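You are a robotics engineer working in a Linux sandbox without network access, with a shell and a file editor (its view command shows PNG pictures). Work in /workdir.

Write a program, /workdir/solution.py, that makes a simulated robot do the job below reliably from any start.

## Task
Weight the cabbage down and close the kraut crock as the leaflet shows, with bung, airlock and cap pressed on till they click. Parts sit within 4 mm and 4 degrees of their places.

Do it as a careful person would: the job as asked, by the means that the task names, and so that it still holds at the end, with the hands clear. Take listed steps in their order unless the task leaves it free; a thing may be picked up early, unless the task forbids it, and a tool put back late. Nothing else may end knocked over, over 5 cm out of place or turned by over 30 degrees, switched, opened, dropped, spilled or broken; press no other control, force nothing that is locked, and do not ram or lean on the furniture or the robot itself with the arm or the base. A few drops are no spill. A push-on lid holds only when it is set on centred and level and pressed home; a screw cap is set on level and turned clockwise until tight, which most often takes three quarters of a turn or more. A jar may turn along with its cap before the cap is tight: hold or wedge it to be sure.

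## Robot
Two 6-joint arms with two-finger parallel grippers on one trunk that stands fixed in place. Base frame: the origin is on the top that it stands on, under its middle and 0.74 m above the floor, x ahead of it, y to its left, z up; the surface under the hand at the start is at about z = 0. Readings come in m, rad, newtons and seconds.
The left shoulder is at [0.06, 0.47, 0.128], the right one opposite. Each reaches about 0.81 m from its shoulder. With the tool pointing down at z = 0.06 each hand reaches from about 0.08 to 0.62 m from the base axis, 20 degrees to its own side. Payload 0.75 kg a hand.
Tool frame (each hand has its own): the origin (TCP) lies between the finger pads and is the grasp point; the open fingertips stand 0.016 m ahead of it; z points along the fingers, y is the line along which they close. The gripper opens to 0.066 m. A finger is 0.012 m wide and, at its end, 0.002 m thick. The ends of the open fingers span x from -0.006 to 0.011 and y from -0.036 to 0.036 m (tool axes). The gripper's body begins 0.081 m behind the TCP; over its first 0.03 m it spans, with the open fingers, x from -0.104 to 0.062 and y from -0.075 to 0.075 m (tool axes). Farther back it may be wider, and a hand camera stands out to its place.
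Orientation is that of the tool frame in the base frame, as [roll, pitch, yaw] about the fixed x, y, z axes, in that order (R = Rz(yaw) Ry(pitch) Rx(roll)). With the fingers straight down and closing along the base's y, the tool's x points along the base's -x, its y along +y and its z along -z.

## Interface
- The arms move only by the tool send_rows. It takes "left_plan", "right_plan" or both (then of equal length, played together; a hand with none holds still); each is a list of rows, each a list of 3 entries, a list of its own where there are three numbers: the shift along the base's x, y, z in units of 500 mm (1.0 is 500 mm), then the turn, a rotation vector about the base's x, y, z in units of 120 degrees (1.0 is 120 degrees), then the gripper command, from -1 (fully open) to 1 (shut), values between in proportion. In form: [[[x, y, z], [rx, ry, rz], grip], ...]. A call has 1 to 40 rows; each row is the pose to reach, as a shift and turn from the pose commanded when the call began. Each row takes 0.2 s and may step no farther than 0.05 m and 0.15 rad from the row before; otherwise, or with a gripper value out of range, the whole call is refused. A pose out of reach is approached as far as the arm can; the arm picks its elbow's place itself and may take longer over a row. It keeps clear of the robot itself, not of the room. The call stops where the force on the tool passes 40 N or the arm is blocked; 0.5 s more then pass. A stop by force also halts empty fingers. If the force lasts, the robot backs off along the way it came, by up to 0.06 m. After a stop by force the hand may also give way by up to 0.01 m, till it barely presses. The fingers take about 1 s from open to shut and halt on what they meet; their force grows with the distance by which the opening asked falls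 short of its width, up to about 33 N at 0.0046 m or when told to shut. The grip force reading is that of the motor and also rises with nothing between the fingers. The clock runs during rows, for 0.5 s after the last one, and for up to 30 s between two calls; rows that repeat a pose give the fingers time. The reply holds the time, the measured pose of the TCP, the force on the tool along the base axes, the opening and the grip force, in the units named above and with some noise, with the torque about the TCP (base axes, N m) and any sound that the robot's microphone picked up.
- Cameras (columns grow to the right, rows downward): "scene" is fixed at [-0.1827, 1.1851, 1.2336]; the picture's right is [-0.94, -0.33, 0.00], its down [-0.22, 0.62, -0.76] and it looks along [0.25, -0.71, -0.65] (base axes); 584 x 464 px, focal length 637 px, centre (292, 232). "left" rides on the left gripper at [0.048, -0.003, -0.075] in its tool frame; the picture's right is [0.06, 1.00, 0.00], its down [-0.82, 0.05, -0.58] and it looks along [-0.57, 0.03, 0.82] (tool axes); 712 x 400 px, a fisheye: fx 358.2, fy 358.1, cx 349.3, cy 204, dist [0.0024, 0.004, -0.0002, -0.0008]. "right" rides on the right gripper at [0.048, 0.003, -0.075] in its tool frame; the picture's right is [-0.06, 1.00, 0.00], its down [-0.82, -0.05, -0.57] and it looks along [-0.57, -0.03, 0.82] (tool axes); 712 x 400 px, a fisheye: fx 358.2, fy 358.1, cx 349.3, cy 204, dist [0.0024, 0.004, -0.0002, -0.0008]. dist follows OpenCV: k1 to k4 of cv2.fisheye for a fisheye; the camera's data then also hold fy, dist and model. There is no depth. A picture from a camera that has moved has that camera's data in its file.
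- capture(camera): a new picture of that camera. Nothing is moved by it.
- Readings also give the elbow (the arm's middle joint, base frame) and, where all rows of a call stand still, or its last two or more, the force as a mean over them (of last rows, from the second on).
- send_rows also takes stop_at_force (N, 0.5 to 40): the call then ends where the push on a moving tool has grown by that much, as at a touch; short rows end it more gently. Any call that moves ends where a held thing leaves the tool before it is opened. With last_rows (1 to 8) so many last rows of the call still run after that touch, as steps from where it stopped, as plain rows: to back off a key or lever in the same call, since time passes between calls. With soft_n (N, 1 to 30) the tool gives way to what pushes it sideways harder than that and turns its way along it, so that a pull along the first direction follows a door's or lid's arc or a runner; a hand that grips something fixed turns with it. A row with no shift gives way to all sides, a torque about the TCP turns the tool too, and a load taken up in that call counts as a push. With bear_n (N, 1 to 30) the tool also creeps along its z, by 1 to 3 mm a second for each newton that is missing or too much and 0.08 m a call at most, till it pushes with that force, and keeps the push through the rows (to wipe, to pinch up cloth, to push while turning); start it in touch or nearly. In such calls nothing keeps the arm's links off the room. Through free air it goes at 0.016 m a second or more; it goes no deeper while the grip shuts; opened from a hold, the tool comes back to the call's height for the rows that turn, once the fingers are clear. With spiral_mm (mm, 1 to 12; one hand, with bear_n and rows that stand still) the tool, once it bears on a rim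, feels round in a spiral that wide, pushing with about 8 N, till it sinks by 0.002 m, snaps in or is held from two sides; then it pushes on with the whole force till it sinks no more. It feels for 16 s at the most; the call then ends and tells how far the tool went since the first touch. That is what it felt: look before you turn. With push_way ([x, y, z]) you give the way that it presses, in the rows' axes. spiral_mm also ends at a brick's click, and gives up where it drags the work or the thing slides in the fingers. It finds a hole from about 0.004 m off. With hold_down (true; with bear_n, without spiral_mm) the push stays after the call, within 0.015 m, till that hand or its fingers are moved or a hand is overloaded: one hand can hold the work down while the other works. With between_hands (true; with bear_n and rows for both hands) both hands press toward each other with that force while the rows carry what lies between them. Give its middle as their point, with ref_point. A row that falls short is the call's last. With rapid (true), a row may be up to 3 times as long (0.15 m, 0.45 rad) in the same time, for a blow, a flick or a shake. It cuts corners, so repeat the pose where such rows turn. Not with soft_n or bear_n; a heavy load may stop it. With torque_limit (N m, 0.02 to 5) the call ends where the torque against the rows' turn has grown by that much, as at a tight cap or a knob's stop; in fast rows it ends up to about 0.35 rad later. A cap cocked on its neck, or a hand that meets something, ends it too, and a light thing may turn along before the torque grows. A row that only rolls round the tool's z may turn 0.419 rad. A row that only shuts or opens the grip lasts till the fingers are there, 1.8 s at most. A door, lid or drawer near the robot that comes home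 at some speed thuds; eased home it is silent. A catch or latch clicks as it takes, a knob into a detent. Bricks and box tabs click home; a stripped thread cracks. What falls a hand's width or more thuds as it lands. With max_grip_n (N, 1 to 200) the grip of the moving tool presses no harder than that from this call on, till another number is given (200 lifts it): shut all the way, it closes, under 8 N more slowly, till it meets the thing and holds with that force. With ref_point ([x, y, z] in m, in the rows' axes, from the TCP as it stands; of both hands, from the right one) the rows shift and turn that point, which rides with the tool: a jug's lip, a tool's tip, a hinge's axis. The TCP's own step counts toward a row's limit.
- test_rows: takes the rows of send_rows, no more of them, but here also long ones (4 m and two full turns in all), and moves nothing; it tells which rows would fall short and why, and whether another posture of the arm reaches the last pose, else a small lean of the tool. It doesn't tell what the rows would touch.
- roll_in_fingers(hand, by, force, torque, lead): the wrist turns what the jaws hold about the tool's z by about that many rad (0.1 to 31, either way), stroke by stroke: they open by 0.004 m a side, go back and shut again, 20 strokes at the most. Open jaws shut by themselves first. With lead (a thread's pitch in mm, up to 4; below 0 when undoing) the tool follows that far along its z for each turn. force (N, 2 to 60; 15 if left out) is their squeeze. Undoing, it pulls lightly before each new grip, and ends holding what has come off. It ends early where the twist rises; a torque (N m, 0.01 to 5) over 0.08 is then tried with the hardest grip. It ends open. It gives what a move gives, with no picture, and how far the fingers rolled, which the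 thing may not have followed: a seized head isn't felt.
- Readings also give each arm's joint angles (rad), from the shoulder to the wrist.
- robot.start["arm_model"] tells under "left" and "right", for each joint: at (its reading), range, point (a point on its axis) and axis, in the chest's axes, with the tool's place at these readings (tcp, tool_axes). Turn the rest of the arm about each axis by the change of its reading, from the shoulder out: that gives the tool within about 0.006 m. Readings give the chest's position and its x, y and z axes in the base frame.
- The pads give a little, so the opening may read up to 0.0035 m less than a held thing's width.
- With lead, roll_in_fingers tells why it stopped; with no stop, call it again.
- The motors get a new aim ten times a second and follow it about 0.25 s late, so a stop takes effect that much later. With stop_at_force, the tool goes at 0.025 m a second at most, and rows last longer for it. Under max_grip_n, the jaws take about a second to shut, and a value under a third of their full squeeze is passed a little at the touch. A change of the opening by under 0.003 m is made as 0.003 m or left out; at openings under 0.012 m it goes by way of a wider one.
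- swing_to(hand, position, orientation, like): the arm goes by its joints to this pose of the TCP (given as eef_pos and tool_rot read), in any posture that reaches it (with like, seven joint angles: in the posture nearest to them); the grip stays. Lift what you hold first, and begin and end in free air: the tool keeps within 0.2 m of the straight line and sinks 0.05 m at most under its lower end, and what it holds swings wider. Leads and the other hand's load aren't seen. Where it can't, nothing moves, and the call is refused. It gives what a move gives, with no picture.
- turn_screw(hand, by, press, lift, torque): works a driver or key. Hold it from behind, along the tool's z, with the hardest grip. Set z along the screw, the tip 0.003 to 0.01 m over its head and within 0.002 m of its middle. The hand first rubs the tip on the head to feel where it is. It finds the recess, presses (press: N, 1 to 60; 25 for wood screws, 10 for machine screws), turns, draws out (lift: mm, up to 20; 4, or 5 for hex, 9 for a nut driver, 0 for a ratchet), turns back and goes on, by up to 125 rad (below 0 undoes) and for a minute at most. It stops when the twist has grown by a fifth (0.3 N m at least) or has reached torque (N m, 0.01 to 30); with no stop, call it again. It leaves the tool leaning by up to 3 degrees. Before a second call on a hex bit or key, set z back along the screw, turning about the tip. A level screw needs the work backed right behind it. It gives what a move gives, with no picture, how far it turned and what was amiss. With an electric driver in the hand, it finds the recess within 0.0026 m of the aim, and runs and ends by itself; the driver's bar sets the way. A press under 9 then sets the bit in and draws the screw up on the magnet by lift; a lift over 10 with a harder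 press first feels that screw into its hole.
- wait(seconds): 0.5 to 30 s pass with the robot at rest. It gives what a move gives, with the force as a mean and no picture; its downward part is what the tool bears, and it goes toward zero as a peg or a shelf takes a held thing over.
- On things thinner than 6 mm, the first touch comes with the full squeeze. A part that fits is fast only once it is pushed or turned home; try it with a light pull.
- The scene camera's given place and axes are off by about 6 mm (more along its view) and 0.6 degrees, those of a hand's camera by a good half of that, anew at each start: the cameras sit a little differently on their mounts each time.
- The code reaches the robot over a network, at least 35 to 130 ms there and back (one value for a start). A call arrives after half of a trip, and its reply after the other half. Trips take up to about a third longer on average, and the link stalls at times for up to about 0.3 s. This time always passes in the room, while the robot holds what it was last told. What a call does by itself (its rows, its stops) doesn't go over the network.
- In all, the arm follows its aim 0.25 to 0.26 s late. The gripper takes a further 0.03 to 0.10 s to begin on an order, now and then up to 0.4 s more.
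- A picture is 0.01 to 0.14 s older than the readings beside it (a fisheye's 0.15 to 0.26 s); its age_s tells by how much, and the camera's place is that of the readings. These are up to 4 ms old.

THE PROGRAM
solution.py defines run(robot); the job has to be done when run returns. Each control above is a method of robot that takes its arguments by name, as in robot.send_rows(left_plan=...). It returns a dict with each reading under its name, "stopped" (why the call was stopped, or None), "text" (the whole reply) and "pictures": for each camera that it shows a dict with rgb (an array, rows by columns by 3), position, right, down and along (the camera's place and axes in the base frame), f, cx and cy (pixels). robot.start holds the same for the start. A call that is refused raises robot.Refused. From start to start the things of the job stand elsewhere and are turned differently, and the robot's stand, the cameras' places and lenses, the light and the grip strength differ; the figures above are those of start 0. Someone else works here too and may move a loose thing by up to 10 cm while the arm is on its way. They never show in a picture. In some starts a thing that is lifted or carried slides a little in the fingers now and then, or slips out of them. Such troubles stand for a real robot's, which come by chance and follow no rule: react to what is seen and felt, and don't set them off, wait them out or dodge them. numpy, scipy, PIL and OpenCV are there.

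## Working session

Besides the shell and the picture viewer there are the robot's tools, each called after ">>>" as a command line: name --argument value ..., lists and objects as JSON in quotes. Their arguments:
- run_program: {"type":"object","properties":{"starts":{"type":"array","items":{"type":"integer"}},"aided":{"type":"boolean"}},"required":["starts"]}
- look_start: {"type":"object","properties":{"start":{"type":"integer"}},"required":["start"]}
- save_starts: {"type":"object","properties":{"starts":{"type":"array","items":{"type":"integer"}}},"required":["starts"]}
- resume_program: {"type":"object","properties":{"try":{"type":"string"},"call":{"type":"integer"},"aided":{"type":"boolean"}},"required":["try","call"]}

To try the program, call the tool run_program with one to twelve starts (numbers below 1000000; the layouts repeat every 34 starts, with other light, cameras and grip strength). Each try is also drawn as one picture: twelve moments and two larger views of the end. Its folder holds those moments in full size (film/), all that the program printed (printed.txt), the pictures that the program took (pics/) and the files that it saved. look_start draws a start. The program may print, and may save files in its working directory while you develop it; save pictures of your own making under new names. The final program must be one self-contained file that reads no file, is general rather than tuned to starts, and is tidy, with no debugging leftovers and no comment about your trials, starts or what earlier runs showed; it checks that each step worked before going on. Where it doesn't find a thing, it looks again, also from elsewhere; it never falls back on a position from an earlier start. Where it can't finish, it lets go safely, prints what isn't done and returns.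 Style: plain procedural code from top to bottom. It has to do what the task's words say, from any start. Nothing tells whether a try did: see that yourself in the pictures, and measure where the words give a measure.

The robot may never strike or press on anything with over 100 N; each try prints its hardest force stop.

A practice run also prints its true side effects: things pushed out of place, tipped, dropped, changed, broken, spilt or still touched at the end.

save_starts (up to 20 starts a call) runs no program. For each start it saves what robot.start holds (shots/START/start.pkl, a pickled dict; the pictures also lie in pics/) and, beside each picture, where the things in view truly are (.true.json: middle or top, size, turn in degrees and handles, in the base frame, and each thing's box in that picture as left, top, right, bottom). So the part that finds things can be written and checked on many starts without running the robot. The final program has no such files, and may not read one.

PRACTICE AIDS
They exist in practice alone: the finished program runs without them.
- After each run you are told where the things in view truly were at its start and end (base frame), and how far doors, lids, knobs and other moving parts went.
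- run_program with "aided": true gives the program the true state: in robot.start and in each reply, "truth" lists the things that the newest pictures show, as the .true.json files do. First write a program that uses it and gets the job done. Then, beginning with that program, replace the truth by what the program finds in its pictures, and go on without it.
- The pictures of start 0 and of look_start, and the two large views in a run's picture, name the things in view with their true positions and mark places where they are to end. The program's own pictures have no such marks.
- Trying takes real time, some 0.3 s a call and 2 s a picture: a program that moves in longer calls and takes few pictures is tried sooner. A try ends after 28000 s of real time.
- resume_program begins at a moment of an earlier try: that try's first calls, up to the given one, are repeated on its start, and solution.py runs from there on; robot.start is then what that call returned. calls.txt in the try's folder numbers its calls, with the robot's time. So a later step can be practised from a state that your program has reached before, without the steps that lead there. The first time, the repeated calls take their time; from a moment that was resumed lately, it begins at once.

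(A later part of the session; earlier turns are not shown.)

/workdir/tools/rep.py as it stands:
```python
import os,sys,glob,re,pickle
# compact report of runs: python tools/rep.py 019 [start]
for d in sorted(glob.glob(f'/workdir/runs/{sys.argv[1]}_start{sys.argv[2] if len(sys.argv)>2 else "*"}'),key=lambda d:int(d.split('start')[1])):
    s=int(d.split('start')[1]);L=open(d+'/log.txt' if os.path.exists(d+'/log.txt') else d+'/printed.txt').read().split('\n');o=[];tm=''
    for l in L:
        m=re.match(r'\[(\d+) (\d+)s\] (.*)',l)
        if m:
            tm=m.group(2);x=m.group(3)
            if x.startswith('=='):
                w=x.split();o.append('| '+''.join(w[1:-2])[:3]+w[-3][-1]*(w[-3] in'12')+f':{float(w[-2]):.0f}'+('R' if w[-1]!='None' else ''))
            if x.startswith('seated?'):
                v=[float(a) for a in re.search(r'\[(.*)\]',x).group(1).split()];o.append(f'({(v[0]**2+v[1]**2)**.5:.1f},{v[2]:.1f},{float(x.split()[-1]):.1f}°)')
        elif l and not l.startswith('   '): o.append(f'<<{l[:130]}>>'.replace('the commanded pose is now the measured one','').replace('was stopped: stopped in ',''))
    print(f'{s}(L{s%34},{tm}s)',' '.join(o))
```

>>> run_program --starts '[235,236,237,256,258,262,266,267,268,238,239,240]' --aided true

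```text
start 235: the program ran to its end; ended at 1003 s after 441 calls; force stops 0; side effects: none; picture: runs/024_start235/film.png
truly, at the start (base frame, m): kraut crock middle [0.269, -0.116, 0.066], turned -1.0 degrees; wooden follower middle [0.196, 0.053, 0.022], turned -4.0 degrees; half weight middle [0.225, 0.286, 0.017], turned -148.0 degrees; half weight middle [0.417, 0.259, 0.017], turned -23.0 degrees; rubber gasket middle [0.392, 0.075, 0.018], turned -108.0 degrees; crock lid middle [0.243, -0.351, 0.019], turned -67.0 degrees; red float middle [0.409, -0.149, 0.017], turned -92.0 degrees; rubber bung middle [0.395, -0.485, 0.014], turned -63.0 degrees; airlock middle [0.41, -0.085, 0.018], turned 144.0 degrees; airlock cap middle [0.382, -0.377, 0.007], turned -151.0 degrees; kraut tamper middle [0.48, -0.62, 0.127], turned -90.0 degrees; ring rest middle [0.392, 0.075, 0.008], turned -108.0 degrees; pickling salt box middle [0.3, -0.65, 0.055], turned -98.0 degrees; drying block middle [0.405, -0.265, 0.015], turned -90.0 degrees; leaflet middle [0.629, -0.067, 0.133], turned -88.0 degrees; cabbage middle [0.3, 0.465, 0.068], turned -70.0 degrees
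truly, at the end (base frame, m): kraut crock middle [0.198, -0.131, 0.066], turned -1.0 degrees; rubber gasket middle [0.198, -0.13, 0.124], turned -138.0 degrees; crock lid middle [0.198, -0.13, 0.138], turned -123.0 degrees; red float middle [0.199, -0.13, 0.207], turned -61.0 degrees; rubber bung middle [0.198, -0.13, 0.156], turned 178.0 degrees; airlock middle [0.198, -0.13, 0.189], turned -60.0 degrees; airlock cap middle [0.198, -0.13, 0.227], turned -118.0 degrees; cabbage middle [0.3, 0.465, 0.068], turned -70.0 degrees; pickling salt box middle [0.3, -0.65, 0.055], turned -98.0 degrees; cabbage middle [0.5, 0.445, 0.068], turned 50.0 degrees; kraut tamper middle [0.48, -0.62, 0.127], turned -90.0 degrees; drying block middle [0.405, -0.265, 0.015], turned -90.0 degrees
Placing the follower: the crock is not where it was.

start 236: the program ran to its end; ended at 1145 s after 507 calls; force stops 0; side effects: none; picture: runs/024_start236/film.png
truly, at the start (base frame, m): kraut crock middle [0.28, 0.0, 0.066], turned -90.0 degrees; wooden follower middle [0.25, 0.181, 0.022], turned -15.0 degrees; half weight middle [0.254, 0.346, 0.017], turned 58.0 degrees; half weight middle [0.422, 0.36, 0.017], turned -31.0 degrees; rubber gasket middle [0.42, 0.155, 0.018], turned -90.0 degrees; crock lid middle [0.207, -0.28, 0.019], turned -6.0 degrees; red float middle [0.408, -0.38, 0.017], turned 149.0 degrees; rubber bung middle [0.43, 0.007, 0.014], turned 44.0 degrees; airlock middle [0.398, -0.294, 0.018], turned 128.0 degrees; airlock cap middle [0.323, -0.132, 0.007], turned 152.0 degrees; drying block middle [0.405, -0.165, 0.015], turned -90.0 degrees; leaflet middle [0.634, -0.096, 0.133], turned -96.0 degrees; ring rest middle [0.42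, 0.155, 0.008], turned -90.0 degrees; kraut tamper middle [0.48, -0.52, 0.127], turned -90.0 degrees; pickling salt box middle [0.3, -0.55, 0.055], turned -98.0 degrees
truly, at the end (base frame, m): kraut crock middle [0.28, 0.0, 0.066], turned -90.0 degrees; rubber gasket middle [0.28, 0.001, 0.124], turned -138.0 degrees; crock lid middle [0.28, 0.001, 0.138], turned 95.0 degrees; red float middle [0.28, 0.0, 0.207], turned -62.0 degrees; rubber bung middle [0.28, 0.001, 0.156], turned 44.0 degrees; airlock middle [0.28, 0.001, 0.189], turned -60.0 degrees; airlock cap middle [0.28, 0.001, 0.227], turned 107.0 degrees; cabbage middle [0.3, 0.565, 0.068], turned -70.0 degrees; pickling salt box middle [0.3, -0.55, 0.055], turned -98.0 degrees; kraut tamper middle [0.48, -0.52, 0.127], turned -90.0 degrees; cabbage middle [0.5, 0.545, 0.068], turned 50.0 degrees
Placing the weight 1: the left arm was stopped: stopped in row 6 (left hand): the held thing left the tool; the commanded pose is now the measured one.
Placing the weight 1: the left arm was stopped: stopped in row 28 (left hand): the held thing left the tool; the commanded pose is now the measured one.

start 237: the program ran to its end; ended at 1117 s after 494 calls; force stops 0; side effects: none; picture: runs/024_start237/film.png
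truly, at the start (base frame, m): kraut crock middle [0.175, -0.146, 0.066], turned -176.0 degrees; wooden follower middle [0.171, 0.044, 0.022], turned -179.0 degrees; half weight middle [0.263, 0.189, 0.017], turned -87.0 degrees; half weight middle [0.395, 0.158, 0.017], turned -5.0 degrees; rubber gasket middle [0.428, 0.013, 0.018], turned -84.0 degrees; crock lid middle [0.232, -0.413, 0.019], turned -111.0 degrees; red float middle [0.439, -0.472, 0.017], turned -142.0 degrees; rubber bung middle [0.305, -0.013, 0.014], turned 43.0 degrees; airlock middle [0.513, -0.361, 0.018], turned -138.0 degrees; airlock cap middle [0.396, -0.561, 0.007], turned -111.0 degrees; cabbage middle [0.3, 0.415, 0.068], turned -70.0 degrees; cabbage middle [0.5, 0.395, 0.068], turned 50.0 degrees; pickling salt box middle [0.3, -0.7, 0.055], turned -98.0 degrees; kraut tamper middle [0.48, -0.67, 0.127], turned -90.0 degrees; drying block middle [0.429, -0.313, 0.015], turned -66.0 degrees
truly, at the end (base frame, m): kraut crock middle [0.175, -0.146, 0.066], turned -176.0 degrees; rubber gasket middle [0.175, -0.147, 0.124], turned 6.0 degrees; crock lid middle [0.175, -0.146, 0.138], turned 151.0 degrees; red float middle [0.176, -0.145, 0.207], turned 54.0 degrees; rubber bung middle [0.175, -0.146, 0.156], turned -82.0 degrees; airlock middle [0.175, -0.146, 0.189], turned -98.0 degrees; airlock cap middle [0.175, -0.146, 0.227], turned -5.0 degrees; cabbage middle [0.3, 0.415, 0.068], turned -70.0 degrees; cabbage middle [0.5, 0.395, 0.068], turned 50.0 degrees; pickling salt box middle [0.3, -0.7, 0.055], turned -98.0 degrees; kraut tamper middle [0.48, -0.67, 0.127], turned -90.0 degrees; drying block middle [0.429, -0.313, 0.015], turned -66.0 degrees
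Placing the weight 1: the weight 1 is not where it was.
Placing the weight 1: the weight 1 can't be set down as it is held.

start 256: the program ran to its end; ended at 954 s after 430 calls; force stops 0; side effects: none; picture: runs/024_start256/film.png
truly, at the start (base frame, m): kraut crock middle [0.222, -0.098, 0.066], turned 0.0 degrees; wooden follower middle [0.176, 0.063, 0.022], turned 3.0 degrees; half weight middle [0.357, 0.263, 0.017], turned 18.0 degrees; half weight middle [0.096, 0.213, 0.017], turned 19.0 degrees; rubber gasket middle [0.41, 0.03, 0.018], turned -88.0 degrees; crock lid middle [0.183, -0.332, 0.019], turned -179.0 degrees; red float middle [0.37, -0.441, 0.017], turned -175.0 degrees; rubber bung middle [0.405, -0.182, 0.014], turned 176.0 degrees; airlock middle [0.32, -0.514, 0.018], turned -114.0 degrees; airlock cap middle [0.459, -0.431, 0.007], turned 104.0 degrees; cabbage middle [0.3, 0.465, 0.068], turned -70.0 degrees; pickling salt box middle [0.3, -0.65, 0.055], turned -98.0 degrees; cabbage middle [0.5, 0.445, 0.068], turned 50.0 degrees; kraut tamper middle [0.48, -0.62, 0.127], turned -90.0 degrees; drying block middle [0.405, -0.265, 0.015], turned -90.0 degrees
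truly, at the end (base frame, m): kraut crock middle [0.222, -0.098, 0.066], turned 0.0 degrees; rubber gasket middle [0.221, -0.098, 0.124], turned -118.0 degrees; crock lid middle [0.222, -0.097, 0.138], turned 102.0 degrees; red float middle [0.222, -0.099, 0.207], turned 63.0 degrees; rubber bung middle [0.222, -0.097, 0.156], turned -140.0 degrees; airlock middle [0.222, -0.097, 0.189], turned -60.0 degrees; airlock cap middle [0.222, -0.097, 0.227], turned 168.0 degrees; cabbage middle [0.3, 0.465, 0.068], turned -70.0 degrees; pickling salt box middle [0.3, -0.65, 0.055], turned -98.0 degrees; cabbage middle [0.5, 0.445, 0.068], turned 50.0 degrees; kraut tamper middle [0.48, -0.62, 0.127], turned -90.0 degrees; drying block middle [0.405, -0.265, 0.015], turned -90.0 degrees
Placing the weight 1: the weight 1 is not where it was.

start 258: the program ran to its end; ended at 1158 s after 487 calls; force stops 0; side effects: none; picture: runs/024_start258/film.png
truly, at the start (base frame, m): kraut crock middle [0.28, -0.1, 0.066], turned -90.0 degrees; wooden follower middle [0.178, 0.052, 0.022], turned -90.0 degrees; half weight middle [0.209, 0.247, 0.017], turned 153.0 degrees; half weight middle [0.474, 0.24, 0.017], turned -142.0 degrees; rubber gasket middle [0.403, 0.065, 0.018], turned -91.0 degrees; crock lid middle [0.183, -0.305, 0.019], turned 2.0 degrees; red float middle [0.292, -0.343, 0.017], turned -88.0 degrees; rubber bung middle [0.42, -0.18, 0.014], turned 53.0 degrees; airlock middle [0.466, -0.349, 0.018], turned -137.0 degrees; airlock cap middle [0.3, -0.271, 0.007], turned 107.0 degrees; cabbage middle [0.3, 0.465, 0.068], turned -70.0 degrees; pickling salt box middle [0.3, -0.65, 0.055], turned -98.0 degrees; cabbage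 middle [0.5, 0.445, 0.068], turned 50.0 degrees; kraut tamper middle [0.48, -0.62, 0.127], turned -90.0 degrees; drying block middle [0.405, -0.265, 0.015], turned -90.0 degrees
truly, at the end (base frame, m): kraut crock middle [0.28, -0.1, 0.066], turned -90.0 degrees; rubber gasket middle [0.28, -0.1, 0.124], turned -121.0 degrees; crock lid middle [0.28, -0.1, 0.138], turned -66.0 degrees; red float middle [0.282, -0.099, 0.207], turned 94.0 degrees; rubber bung middle [0.28, -0.1, 0.156], turned -51.0 degrees; airlock middle [0.28, -0.1, 0.189], turned -143.0 degrees; airlock cap middle [0.28, -0.1, 0.227], turned -12.0 degrees; cabbage middle [0.3, 0.465, 0.068], turned -70.0 degrees; pickling salt box middle [0.3, -0.65, 0.055], turned -98.0 degrees; cabbage middle [0.5, 0.445, 0.068], turned 50.0 degrees; kraut tamper middle [0.48, -0.62, 0.127], turned -90.0 degrees; drying block middle [0.405, -0.265, 0.015], turned -90.0 degrees
Placing the weight 2: the weight 2 is not where it was.
Placing the weight 2: the weight 2 is not where it was.

start 262: the program ran to its end; ended at 845 s after 403 calls; force stops 0; side effects: none; picture: runs/024_start262/film.png
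truly, at the start (base frame, m): kraut crock middle [0.198, -0.035, 0.066], turned -94.0 degrees; wooden follower middle [0.15, 0.154, 0.022], turned 161.0 degrees; half weight middle [0.252, 0.364, 0.017], turned -27.0 degrees; half weight middle [0.425, 0.376, 0.017], turned 175.0 degrees; rubber gasket middle [0.409, 0.11, 0.018], turned -69.0 degrees; crock lid middle [0.191, -0.284, 0.019], turned 126.0 degrees; red float middle [0.486, -0.286, 0.017], turned -157.0 degrees; rubber bung middle [0.373, -0.252, 0.014], turned -98.0 degrees; airlock middle [0.48, -0.229, 0.018], turned -94.0 degrees; airlock cap middle [0.358, -0.358, 0.007], turned 34.0 degrees; ring rest middle [0.409, 0.11, 0.008], turned -69.0 degrees; pickling salt box middle [0.3, -0.55, 0.055], turned -98.0 degrees; kraut tamper middle [0.48, -0.52, 0.127], turned -90.0 degrees; leaflet middle [0.627, -0.011, 0.133], turned -91.0 degrees; drying block middle [0.405, -0.165, 0.015], turned -90.0 degrees
truly, at the end (base frame, m): kraut crock middle [0.198, -0.035, 0.066], turned -94.0 degrees; rubber gasket middle [0.198, -0.034, 0.124], turned -158.0 degrees; crock lid middle [0.198, -0.035, 0.138], turned 35.0 degrees; red float middle [0.198, -0.037, 0.207], turned -158.0 degrees; rubber bung middle [0.198, -0.035, 0.156], turned 124.0 degrees; airlock middle [0.198, -0.035, 0.189], turned -60.0 degrees; airlock cap middle [0.198, -0.035, 0.227], turned -59.0 degrees; cabbage middle [0.3, 0.565, 0.068], turned -70.0 degrees; pickling salt box middle [0.3, -0.55, 0.055], turned -98.0 degrees; kraut tamper middle [0.48, -0.52, 0.127], turned -90.0 degrees; cabbage middle [0.5, 0.545, 0.068], turned 50.0 degrees

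start 266: the program ran to its end; ended at 870 s after 408 calls; force stops 0; side effects: none; picture: runs/024_start266/film.png
truly, at the start (base frame, m): kraut crock middle [0.28, 0.1, 0.066], turned -90.0 degrees; wooden follower middle [0.117, 0.165, 0.022], turned -102.0 degrees; half weight middle [0.336, 0.425, 0.017], turned 26.0 degrees; half weight middle [0.497, 0.458, 0.017], turned -92.0 degrees; rubber gasket middle [0.415, 0.272, 0.018], turned -80.0 degrees; crock lid middle [0.165, -0.154, 0.019], turned -103.0 degrees; red float middle [0.341, -0.176, 0.017], turned 76.0 degrees; rubber bung middle [0.34, -0.253, 0.014], turned 137.0 degrees; airlock middle [0.377, -0.088, 0.018], turned -21.0 degrees; airlock cap middle [0.267, -0.028, 0.007], turned -173.0 degrees; drying block middle [0.434, -0.027, 0.015], turned -112.0 degrees; ring rest middle [0.415, 0.272, 0.008], turned -80.0 degrees; leaflet middle [0.638, 0.093, 0.133], turned -95.0 degrees; cabbage middle [0.5, 0.645, 0.068], turned 50.0 degrees; cabbage middle [0.3, 0.665, 0.068], turned -70.0 degrees; kraut tamper middle [0.48, -0.42, 0.127], turned -90.0 degrees
truly, at the end (base frame, m): kraut crock middle [0.28, 0.1, 0.066], turned -90.0 degrees; crock lid middle [0.279, 0.1, 0.138], turned 171.0 degrees; red float middle [0.279, 0.099, 0.207], turned 32.0 degrees; rubber bung middle [0.279, 0.1, 0.156], turned -118.0 degrees; airlock middle [0.279, 0.1, 0.189], turned -149.0 degrees; airlock cap middle [0.279, 0.1, 0.227], turned 57.0 degrees; pickling salt box middle [0.3, -0.45, 0.055], turned -98.0 degrees; kraut tamper middle [0.48, -0.42, 0.127], turned -90.0 degrees; cabbage middle [0.3, 0.665, 0.068], turned -70.0 degrees; cabbage middle [0.5, 0.645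, 0.068], turned 50.0 degrees; ring rest middle [0.415, 0.272, 0.008], turned -80.0 degrees

start 267: the program ran to its end; ended at 396 s after 167 calls; force stops 0; side effects: none; picture: runs/024_start267/film.png
truly, at the start (base frame, m): kraut crock middle [0.27, -0.051, 0.066], turned 180.0 degrees; wooden follower middle [0.224, 0.224, 0.022], turned -108.0 degrees; half weight middle [0.38, 0.356, 0.017], turned 31.0 degrees; half weight middle [0.202, 0.39, 0.017], turned 41.0 degrees; rubber gasket middle [0.41, 0.142, 0.018], turned -78.0 degrees; crock lid middle [0.165, -0.256, 0.019], turned -105.0 degrees; red float middle [0.38, -0.419, 0.017], turned -177.0 degrees; rubber bung middle [0.371, -0.324, 0.014], turned -114.0 degrees; airlock middle [0.298, -0.411, 0.018], turned 47.0 degrees; airlock cap middle [0.447, -0.033, 0.007], turned -157.0 degrees; drying block middle [0.357, -0.238, 0.015], turned -73.0 degrees; ring rest middle [0.41, 0.142, 0.008], turned -78.0 degrees; leaflet middle [0.629, -0.072, 0.133], turned -92.0 degrees; kraut tamper middle [0.48, -0.52, 0.127], turned -90.0 degrees; pickling salt box middle [0.3, -0.55, 0.055], turned -98.0 degrees
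truly, at the end (base frame, m): kraut crock middle [0.27, -0.051, 0.066], turned 180.0 degrees; wooden follower middle [0.271, -0.051, 0.092], turned -1.0 degrees; half weight middle [0.27, -0.022, 0.094], turned -1.0 degrees; half weight middle [0.202, 0.39, 0.017], turned 41.0 degrees; rubber gasket middle [0.41, 0.142, 0.018], turned -78.0 degrees; crock lid middle [0.165, -0.256, 0.019], turned -105.0 degrees; red float middle [0.38, -0.419, 0.017], turned -177.0 degrees; rubber bung middle [0.371, -0.324, 0.014], turned -114.0 degrees; airlock middle [0.298, -0.411, 0.018], turned 47.0 degrees; airlock cap middle [0.447, -0.033, 0.007], turned -157.0 degrees; cabbage middle [0.3, 0.565, 0.068], turned -70.0 degrees; pickling salt box middle [0.3, -0.55, 0.055], turned -98.0 degrees; kraut tamper middle [0.48, -0.52, 0.127], turned -90.0 degrees; cabbage middle [0.5, 0.545, 0.068], turned 50.0 degrees; drying block middle [0.357, -0.238, 0.015], turned -73.0 degrees
Placing the weight 2: no way to grip the weight 2 is free.
Placing the weight 2: no way to grip the weight 2 is free.
Placing the weight 2: no way to grip the weight 2 is free.
Placing the weight 2: no way to grip the weight 2 is free.
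Placing the weight 2: no way to grip the weight 2 is free.
Placing the weight 2: no way to grip the weight 2 is free.
Placing the weight 2: no way to grip the weight 2 is free.
Placing the weight 2: no way to grip the weight 2 is free.
Placing the weight 2: no way to grip the weight 2 is free.
Placing the weight 2: no way to grip the weight 2 is free.
Stopped: the weight 2 can't be placed. Not done: weight 2, gasket, lid, bung, airlock, float, cap.

start 268: the program ran to its end; ended at 1048 s after 467 calls; force stops 0; side effects: none; picture: runs/024_start268/film.png
truly, at the start (base frame, m): kraut crock middle [0.272, -0.01, 0.066], turned -89.0 degrees; wooden follower middle [0.26, 0.172, 0.022], turned -81.0 degrees; half weight middle [0.301, 0.292, 0.017], turned 171.0 degrees; half weight middle [0.456, 0.338, 0.017], turned 159.0 degrees; rubber gasket middle [0.42, 0.155, 0.018], turned -90.0 degrees; crock lid middle [0.133, -0.184, 0.019], turned 5.0 degrees; red float middle [0.417, -0.073, 0.017], turned 11.0 degrees; rubber bung middle [0.483, -0.152, 0.014], turned -82.0 degrees; airlock middle [0.379, -0.39, 0.018], turned 10.0 degrees; airlock cap middle [0.132, -0.316, 0.007], turned 45.0 degrees; pickling salt box middle [0.3, -0.55, 0.055], turned -98.0 degrees; ring rest middle [0.42, 0.155, 0.008], turned -90.0 degrees; kraut tamper middle [0.48, -0.52, 0.127], turned -90.0 degrees; leaflet middle [0.644, 0.002, 0.133], turned -96.0 degrees; drying block middle [0.396, -0.192, 0.015], turned -75.0 degrees
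truly, at the end (base frame, m): kraut crock middle [0.273, -0.01, 0.066], turned -89.0 degrees; crock lid middle [0.273, -0.009, 0.138], turned -113.0 degrees; red float middle [0.272, -0.008, 0.207], turned 5.0 degrees; rubber bung middle [0.273, -0.009, 0.156], turned -78.0 degrees; airlock middle [0.273, -0.009, 0.189], turned -75.0 degrees; airlock cap middle [0.273, -0.009, 0.227], turned -89.0 degrees; cabbage middle [0.3, 0.565, 0.068], turned -70.0 degrees; pickling salt box middle [0.3, -0.55, 0.055], turned -98.0 degrees; kraut tamper middle [0.48, -0.52, 0.127], turned -90.0 degrees; cabbage middle [0.5, 0.545, 0.068], turned 50.0 degrees
Placing the float: the float is not where it was.

start 238: the program ran to its end; ended at 833 s after 401 calls; force stops 0; side effects: none; picture: runs/024_start238/film.png
truly, at the start (base frame, m): kraut crock middle [0.238, -0.097, 0.066], turned -91.0 degrees; wooden follower middle [0.258, 0.079, 0.022], turned -88.0 degrees; half weight middle [0.122, 0.127, 0.017], turned 180.0 degrees; half weight middle [0.487, 0.256, 0.017], turned -129.0 degrees; rubber gasket middle [0.418, 0.026, 0.018], turned -88.0 degrees; crock lid middle [0.164, -0.27, 0.019], turned 1.0 degrees; red float middle [0.387, -0.112, 0.017], turned -74.0 degrees; rubber bung middle [0.451, -0.268, 0.014], turned 2.0 degrees; airlock middle [0.46, -0.153, 0.018], turned -154.0 degrees; airlock cap middle [0.309, -0.431, 0.007], turned 140.0 degrees; kraut tamper middle [0.48, -0.62, 0.127], turned -90.0 degrees; ring rest middle [0.418, 0.026, 0.008], turned -88.0 degrees; pickling salt box middle [0.3, -0.65, 0.055], turned -98.0 degrees; drying block middle [0.404, -0.283, 0.015], turned -95.0 degrees; leaflet middle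 [0.641, -0.045, 0.133], turned -90.0 degrees; cabbage middle [0.3, 0.465, 0.068], turned -70.0 degrees
truly, at the end (base frame, m): kraut crock middle [0.239, -0.097, 0.066], turned -91.0 degrees; rubber gasket middle [0.238, -0.097, 0.124], turned -117.0 degrees; crock lid middle [0.238, -0.097, 0.138], turned 2.0 degrees; red float middle [0.237, -0.096, 0.207], turned -117.0 degrees; rubber bung middle [0.238, -0.097, 0.156], turned -60.0 degrees; airlock middle [0.238, -0.097, 0.189], turned -55.0 degrees; airlock cap middle [0.238, -0.097, 0.227], turned -68.0 degrees; cabbage middle [0.3, 0.465, 0.068], turned -70.0 degrees; pickling salt box middle [0.3, -0.65, 0.055], turned -98.0 degrees; cabbage middle [0.5, 0.445, 0.068], turned 50.0 degrees; kraut tamper middle [0.48, -0.62, 0.127], turned -90.0 degrees; drying block middle [0.403, -0.283, 0.015], turned -95.0 degrees

start 239: the program ran to its end; ended at 966 s after 445 calls; force stops 0; side effects: none; picture: runs/024_start239/film.png
truly, at the start (base frame, m): kraut crock middle [0.232, -0.001, 0.066], turned -88.0 degrees; wooden follower middle [0.215, 0.169, 0.022], turned -76.0 degrees; half weight middle [0.197, 0.338, 0.017], turned -14.0 degrees; half weight middle [0.539, 0.336, 0.017], turned -77.0 degrees; rubber gasket middle [0.426, 0.109, 0.018], turned -103.0 degrees; crock lid middle [0.243, -0.212, 0.019], turned -88.0 degrees; red float middle [0.203, -0.415, 0.017], turned -146.0 degrees; rubber bung middle [0.252, -0.327, 0.014], turned -138.0 degrees; airlock middle [0.361, -0.418, 0.018], turned -109.0 degrees; airlock cap middle [0.378, -0.273, 0.007], turned 90.0 degrees; ring rest middle [0.426, 0.109, 0.008], turned -103.0 degrees; leaflet middle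 [0.636, 0.007, 0.133], turned -88.0 degrees; drying block middle [0.405, -0.165, 0.015], turned -90.0 degrees
truly, at the end (base frame, m): kraut crock middle [0.232, -0.002, 0.066], turned -87.0 degrees; rubber gasket middle [0.232, -0.002, 0.124], turned -147.0 degrees; crock lid middle [0.232, -0.002, 0.138], turned -105.0 degrees; red float middle [0.232, -0.002, 0.207], turned 95.0 degrees; rubber bung middle [0.232, -0.002, 0.156], turned 83.0 degrees; airlock middle [0.232, -0.002, 0.189], turned -51.0 degrees; airlock cap middle [0.232, -0.002, 0.227], turned 1.0 degrees; cabbage middle [0.3, 0.565, 0.068], turned -70.0 degrees; pickling salt box middle [0.3, -0.55, 0.055], turned -98.0 degrees; kraut tamper middle [0.48, -0.52, 0.127], turned -90.0 degrees; cabbage middle [0.5, 0.545, 0.068], turned 50.0 degrees
Placing the weight 2: the left arm was stopped: stopped in row 5 (left hand): the held thing left the tool; the commanded pose is now the measured one.

start 240: the program ran to its end; ended at 857 s after 421 calls; force stops 0; side effects: none; picture: runs/024_start240/film.png
truly, at the start (base frame, m): kraut crock middle [0.28, 0.0, 0.066], turned -90.0 degrees; wooden follower middle [0.231, 0.171, 0.022], turned 5.0 degrees; half weight middle [0.237, 0.324, 0.017], turned -122.0 degrees; half weight middle [0.534, 0.372, 0.017], turned -165.0 degrees; rubber gasket middle [0.444, 0.183, 0.018], turned -120.0 degrees; crock lid middle [0.21, -0.201, 0.019], turned 168.0 degrees; red float middle [0.468, -0.295, 0.017], turned 133.0 degrees; rubber bung middle [0.477, 0.027, 0.014], turned -79.0 degrees; airlock middle [0.301, -0.369, 0.018], turned 159.0 degrees; airlock cap middle [0.395, -0.385, 0.007], turned 144.0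 degrees; ring rest middle [0.444, 0.183, 0.008], turned -120.0 degrees; drying block middle [0.405, -0.165, 0.015], turned -90.0 degrees; leaflet middle [0.629, -0.152, 0.133], turned -86.0 degrees
truly, at the end (base frame, m): kraut crock middle [0.28, 0.0, 0.066], turned -90.0 degrees; rubber gasket middle [0.279, 0.0, 0.124], turned -151.0 degrees; crock lid middle [0.279, 0.001, 0.138], turned 67.0 degrees; red float middle [0.279, 0.0, 0.207], turned -106.0 degrees; rubber bung middle [0.279, 0.001, 0.156], turned -155.0 degrees; airlock middle [0.279, 0.001, 0.189], turned -60.0 degrees; airlock cap middle [0.279, 0.001, 0.227], turned -50.0 degrees; cabbage middle [0.3, 0.565, 0.068], turned -70.0 degrees; pickling salt box middle [0.3, -0.55, 0.055], turned -98.0 degrees; kraut tamper middle [0.48, -0.52, 0.127], turned -90.0 degrees; cabbage middle [0.5, 0.545, 0.068], turned 50.0 degrees
```

```bash
cd /workdir; python tools/rep.py 024; python tools/truthchk.py 024; grep -h "ends" runs/024_*/log.txt | awk '{print $4,$5,$6,$7,$8}' | sort | tr '\n' ';'
```

```text
235(L31,1210s) <<Placing the follower: the crock is not where it was.>> | fol:2 (0.1,-0.3,0.1°) | wei1:5 (0.1,0.9,2.3°) | wei2:4 (0.9,-0.2,0.9°) | gas:4 (0.9,-0.2,0.1°) | lid:2 (0.0,-0.1,0.2°) | bun:3 (0.2,0.2,0.0°) | air:4 (0.3,0.0,0.3°) | flo:3 (0.9,-0.1,1.5°) | cap:3 (0.3,0.5,0.2°)
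236(L32,1283s) | fol:2 (1.0,-0.6,0.1°) | wei1:3 <<Placing the weight 1: the left arm row 6 (left hand): the held thing left the tool; the commanded pose is >> | wei1:4 <<Placing the weight 1: the left arm row 28 (left hand): the held thing left the tool; the commanded pose is>> | wei1:3 (1.8,-0.7,0.4°) | wei2:3 (0.5,0.1,1.5°) | gas:3 (0.8,0.0,0.2°) | lid:2 (0.4,-0.2,0.3°) | bun:4 (0.1,0.1,0.2°) | air:4 (0.1,0.0,0.2°) | flo:3 (1.0,0.2,0.6°) | cap:4 (0.3,0.1,0.1°)
237(L33,1283s) | fol:2 (1.6,-0.4,0.2°) | wei1:4 <<Placing the weight 1: the weight 1 is not where it was.>> | wei1:5 <<Placing the weight 1: the weight 1 can't be set down as it is held.>> | wei1:4 (0.9,-0.1,0.8°) | wei2:4 (0.2,-0.1,1.3°) | gas:3 (0.5,-0.0,0.1°) | lid:2 (0.3,-0.2,0.2°) | bun:3 (0.1,0.3,0.1°) | air:6 (0.1,-0.0,0.1°) | flo:3 (2.3,0.2,1.2°) | cap:3 (0.2,0.3,0.1°)
238(L0,1039s) | fol:3 (0.2,0.1,0.1°) | wei1:4 (1.0,0.6,1.3°) | wei2:3 (0.3,-0.8,1.2°) | gas:4 (0.6,0.2,0.2°) | lid:2 (0.3,-0.0,0.3°) | bun:4 (0.1,0.4,0.1°) | air:6 (0.1,0.0,0.1°) | flo:3 (1.8,0.1,1.2°) | cap:3 (0.1,0.3,0.4°)
239(L1,1167s) | fol:2 (1.1,-0.0,0.0°) | wei1:3 (1.1,-1.4,0.7°) | wei2:3 <<Placing the weight 2: the left arm row 5 (left hand): the held thing left the tool; the commanded pose is >> | wei2:5 (1.6,-0.4,1.9°) | gas:3 (0.3,0.2,0.3°) | lid:2 (0.8,-0.2,0.1°) | bun:3 (0.1,0.2,0.1°) | air:4 (0.4,-0.0,0.1°) | flo:3 (0.4,0.4,1.4°) | cap:4 (0.1,0.5,0.3°)
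240(L2,1060s) | fol:2 (0.6,-0.5,0.1°) | wei1:3 (1.2,0.4,1.3°) | wei2:3 (0.1,-0.6,0.4°) | gas:3 (0.9,0.1,0.1°) | lid:2 (0.9,-0.1,0.2°) | bun:4 (0.3,0.0,0.1°) | air:5 (0.2,0.4,0.1°) | flo:3 (0.7,0.2,2.6°) | cap:4 (0.1,0.4,0.2°)
256(L18,1150s) | fol:3 (0.6,-0.1,0.1°) | wei1:4 <<Placing the weight 1: the weight 1 is not where it was.>> | wei1:3 (0.5,0.1,0.3°) | wei2:4 (0.9,-0.7,0.2°) | gas:4 (0.7,-0.0,0.1°) | lid:2 (0.6,0.1,0.1°) | bun:3 (0.1,-0.0,0.3°) | air:4 (0.2,0.2,0.2°) | flo:3 (1.6,-0.2,0.2°) | cap:4 (0.1,0.1,0.3°)
258(L20,1260s) | fol:2 (0.1,-0.0,0.2°) | wei1:4 (0.4,-0.4,0.2°) | wei2:4 <<Placing the weight 2: the weight 2 is not where it was.>> | wei2:5 (2.4,-2.2,1.2°) | wei2:3 <<Placing the weight 2: the weight 2 is not where it was.>> | wei2:3 (0.4,-1.6,1.3°) | gas:4 (0.5,-0.3,0.2°) | lid:2 (0.4,0.2,0.4°) | bun:3 (0.2,-0.1,0.0°) | air:6 (0.1,0.2,0.4°) | flo:3 (2.5,-0.2,1.6°) | cap:4 (0.2,0.1,0.3°)
262(L24,1021s) | fol:2 (1.3,-0.3,0.2°) | wei1:3 (2.7,1.0,2.3°) | wei2:3 (0.9,-0.4,1.0°) | gas:3 (0.3,-0.1,0.1°) | lid:2 (0.3,0.1,0.5°) | bun:3 (0.1,-0.2,0.0°) | air:6 (0.2,-0.1,0.3°) | flo:3 (1.6,0.3,1.5°) | cap:4 (0.4,0.1,0.2°)
266(L28,1091s) | fol:2 (0.3,0.1,0.1°) | wei1:3 (0.9,-0.3,0.8°) | wei2:2 (0.8,0.3,0.8°) | gas:3 (0.6,0.0,0.1°) | lid:3 (0.4,0.1,0.3°) | bun:4 (0.2,0.2,0.1°) | air:5 (0.2,-0.0,0.1°) | flo:4 (0.8,0.2,1.6°) | cap:5 (0.2,0.4,0.3°)
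267(L29,528s) | fol:2 (0.5,-1.0,0.1°) | wei1:3 (1.3,0.4,1.1°) | wei2:inf <<Placing the weight 2: no way to grip the weight 2 is free.>> | wei2:inf <<Placing the weight 2: no way to grip the weight 2 is free.>> | wei2:inf <<Placing the weight 2: no way to grip the weight 2 is free.>> | wei2:inf <<Placing the weight 2: no way to grip the weight 2 is free.>> | wei2:inf <<Placing the weight 2: no way to grip the weight 2 is free.>> | wei2:inf <<Placing the weight 2: no way to grip the weight 2 is free.>> | wei2:inf <<Placing the weight 2: no way to grip the weight 2 is free.>> | wei2:inf <<Placing the weight 2: no way to grip the weight 2 is free.>> | wei2:inf <<Placing the weight 2: no way to grip the weight 2 is free.>> | wei2:inf <<Placing the weight 2: no way to grip the weight 2 is free.>> <<Stopped: the weight 2 can't be placed. Not done: weight 2, gasket, lid, bung, airlock, float, cap.>>
268(L30,1249s) | fol:2 (0.5,-0.6,0.0°) | wei1:3 (0.3,-0.0,0.6°) | wei2:3 (0.6,0.1,0.4°) | gas:3 (1.1,0.1,0.1°) | lid:2 (0.1,0.1,0.2°) | bun:infR | bun:5 (0.2,-0.2,0.1°) | air:7 (0.5,0.1,0.3°) | flo:3 <<Placing the float: the float is not where it was.>> | flo:4 (0.5,0.8,1.6°) | cap:4 (0.5,0.2,0.3°)
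start235 fol 0.0/0 w1 1.2/0 w2 0.8/0 (yaw -1) gas 1.0/0 lid 1.0/0 bun 1.0/0 air 1.0/0 flo 1.4/0 cap 1.0/0 
start236 fol 3.0/0 w1 3.6/0!! w2 1.0/0 (yaw 91) gas 1.0/0 lid 1.0/0 bun 1.0/0 air 1.0/0 flo 0.0/0 cap 1.0/0 
start237 fol 2.2/0 w1 2.5/0 w2 0.8/0 (yaw 0) gas 1.0/0 lid 0.0/0 bun 0.0/0 air 0.0/0 flo 1.4/0 cap 0.0/0 
start238 fol 1.0/0 w1 0.0/0 w2 0.8/0 (yaw 1) gas 1.0/0 lid 1.0/0 bun 1.0/0 air 1.0/0 flo 2.2/0 cap 1.0/0 
start239 fol 2.2/0 w1 2.0/0 w2 1.9/0 (yaw 0) gas 0.0/0 lid 0.0/0 bun 0.0/0 air 0.0/0 flo 0.0/0 cap 0.0/0 
start240 fol 0.0/0 w1 1.0/0 w2 1.1/0 (yaw 1) gas 1.0/0 lid 1.4/0 bun 1.4/0 air 1.4/0 flo 1.0/0 cap 1.4/0 
start256 fol 0.0/0 w1 1.0/0 w2 1.1/0 (yaw 0) gas 1.0/0 lid 1.0/0 bun 1.0/0 air 1.0/0 flo 1.0/0 cap 1.0/0 
start258 fol 0.0/0 w1 1.5/0 w2 1.7/0 (yaw -1) gas 0.0/0 lid 0.0/0 bun 0.0/0 air 0.0/0 flo 2.2/0 cap 0.0/0 
start262 fol 1.4/0 w1 2.7/0 w2 1.1/0 (yaw 0) gas 1.0/0 lid 0.0/0 bun 0.0/0 air 0.0/0 flo 2.0/0 cap 0.0/0 
start266 fol 0.0/0 w1 1.0/0 w2 1.0/0 (yaw 0) gas 1.0/0 lid 1.0/0 bun 1.0/0 air 1.0/0 flo 1.4/0 cap 1.0/0 
start267 fol 1.0/0 w1 1.1/0 w2 ---- gas ---- lid ---- bun ---- air ---- flo ---- cap ---- 
start268 fol 1.0/0 w1 0.3/0 w2 1.5/0 (yaw 0) gas 1.4/0 lid 1.0/0 bun 1.0/0 air 1.0/0 flo 2.2/0 cap 1.0/0 
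airlock [25.2 3.4]  ;airlock [45.1 6.3]  ;airlock [57.8 7.6]  ;airlock [60.8 9.1]  ;airlock [61.8 1.5]  ;airlock [62.5 2.2]  ;airlock [63.4 5. ] ;airlock [63.5 11.4]  ;airlock [64.4 7.2]  ;airlock [64.5 1.7]  ;airlock [67.1 5.5]  ;cap [48. -0.1]  ;cap [48. -1.1]  ;cap [48. -1.4]  ;cap [48. -1.9]  ;cap [48. -2.4]  ;cap [48. -4.]  ;cap [48. 0.1]  ;cap [48. 0.2]  ;cap [48. 1.6]  ;cap [48. 3.1]  ;cap [48. 3.8]  ;float [48. -0.5]  ;float [48. -2.9]  ;float [48. -3.3]  ;float [48. -3.3]  ;float [48. -4.1]  ;float [48. -4.7]  ;float [48. -4.7]  ;float [48. -5.2]  ;float [48. -5.6]  ;float [48. -5.8]  ;float [48. -7.]  ;float [48. 12.7]  ;
```

```bash
cd /workdir && grep -v "find \|lower" runs/024_start267/log.txt | head -40 | cut -c1-220; grep "find weight\|find cabb" runs/024_start267/log.txt | cut -c1-250; ls runs/024_start267
```

```text
[65 374s]    left lean 15.3361 15.0 [-0.9  0.2  2.1 -0.1  1.2 -0.3] [-1.1  0.6  1.1 -0.2  1.2 -2.4]
[67 379s]     support [np.True_]
[76 390s]     gauge ['left'] [47.5 47.6] [ 0.1  0.1 -0.1 -1.6 -1.2 -7.1]
[80 400s]     support [np.True_, False]
[80 401s]     gauge ['right', 'left'] [59.5 59.5] [-0.  -0.  -0.3 -3.   0.1  6.7]
[82 403s] aligned [ 0.2  0.3 54.2  2.1 -0.5 -3.3]
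[100 423s]       opened 0.0236 0.0238 0.1
[104 431s] == weight 1 2.9586 None
[104 431s]    left lean 0.66 0.0001 [-0.3  0.1  2.1 -0.   0.9  2.3] [-1.2  0.6  1.   0.   1.5  2. ]
[109 451s]     support [np.True_, np.True_]
[115 458s] gripped weight 1 0.0126 31.3 [ 1.2  0.4 -0.4 -0.2  0.8 11.1]
[118 463s]     gauge ['left'] [64.9 61.7] [-0.3 -0.4  0.  17.7 -4.   7. ]
[118 463s]    TRUTH weight 1 [0.379, 0.358, 0.17] [0.152, 0.187] tilt 0 yaw 31.0 | est [393.7 333.9 152. ] tilt 1.0
[122 476s]     support [np.True_, False, np.True_, np.True_]
[122 476s]     gauge ['right', 'left'] [55.3 55.5] [  0.1   0.4  -0.6 -19.2  -2.9  -9.7]
[122 476s]    TRUTH weight 1 [0.27, -0.021, 0.151] [0.134, 0.168] tilt 1 yaw 0.0 | est [271.  -49.9 134. ] tilt 1.0
[127 482s] aligned [-0.1  0.3 46.6  5.9  2.3 -0.7]
[140 496s]       opened 0.0206 0.0204 0.2
[144 501s] seated? weight 1 2 [-0.9 -1.   0.4] 1.102
[144 501s]    TRUTH weight 1 [0.27, -0.022, 0.094] [0.077, 0.11] tilt 0 yaw -1.0 | est [271.3 -50.4  77.1] tilt 1.1
[144 501s] == weight 2 inf None
Placing the weight 2: no way to grip the weight 2 is free.
[149 514s] == weight 2 inf None
Placing the weight 2: no way to grip the weight 2 is free.
[151 516s] == weight 2 inf None
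Placing the weight 2: no way to grip the weight 2 is free.
[153 517s] == weight 2 inf None
Placing the weight 2: no way to grip the weight 2 is free.
[155 519s] == weight 2 inf None
Placing the weight 2: no way to grip the weight 2 is free.
[157 521s] == weight 2 inf None
Placing the weight 2: no way to grip the weight 2 is free.
[159 523s] == weight 2 inf None
Placing the weight 2: no way to grip the weight 2 is free.
[161 524s] == weight 2 inf None
Placing the weight 2: no way to grip the weight 2 is free.
[163 526s] == weight 2 inf None
Placing the weight 2: no way to grip the weight 2 is free.
[165 528s] == weight 2 inf None
Placing the weight 2: no way to grip the weight 2 is free.
[37 132s]   find weight 1 [(3.08, [0.54, 0.65, 0.64, 0.65, 0.7], [394.0, 332.0, 0.0], 0), (2.14, [0.44, 0.45, 0.54, 0.66, 0.64], [221.0, 368.0, 0.0], 1)]
[37 159s]   find weight 2 [(2.17, [0.46, 0.45, 0.55, 0.65, 0.64], [220.0, 368.0, 0.0], 1), (0.48, [0.35, 0.2, 0.2, 0.2, 0.36], [379.0, 130.0, 0.0], 0)]
[37 212s]   find cabbage 1 [(1.48, [0.4, 0.51, 0.62, 0.38, 0.2], [300.0, 564.0, 0.0], 0), (0.61, [0.41, 0.2, 0.2, 0.2], [493.0, 548.0, 0.0], 0)]
[37 220s]   find cabbage 2 [(0.61, [0.41, 0.2, 0.2, 0.2], [493.0, 548.0, 0.0], 0)]
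calls.txt
film
film.png
log.txt
pics
printed.txt
rec.pkl
solution.py
world_144.pkl
world_149.pkl
world_151.pkl
world_153.pkl
world_155.pkl
world_157.pkl
world_159.pkl
world_161.pkl
world_163.pkl
world_165.pkl
```

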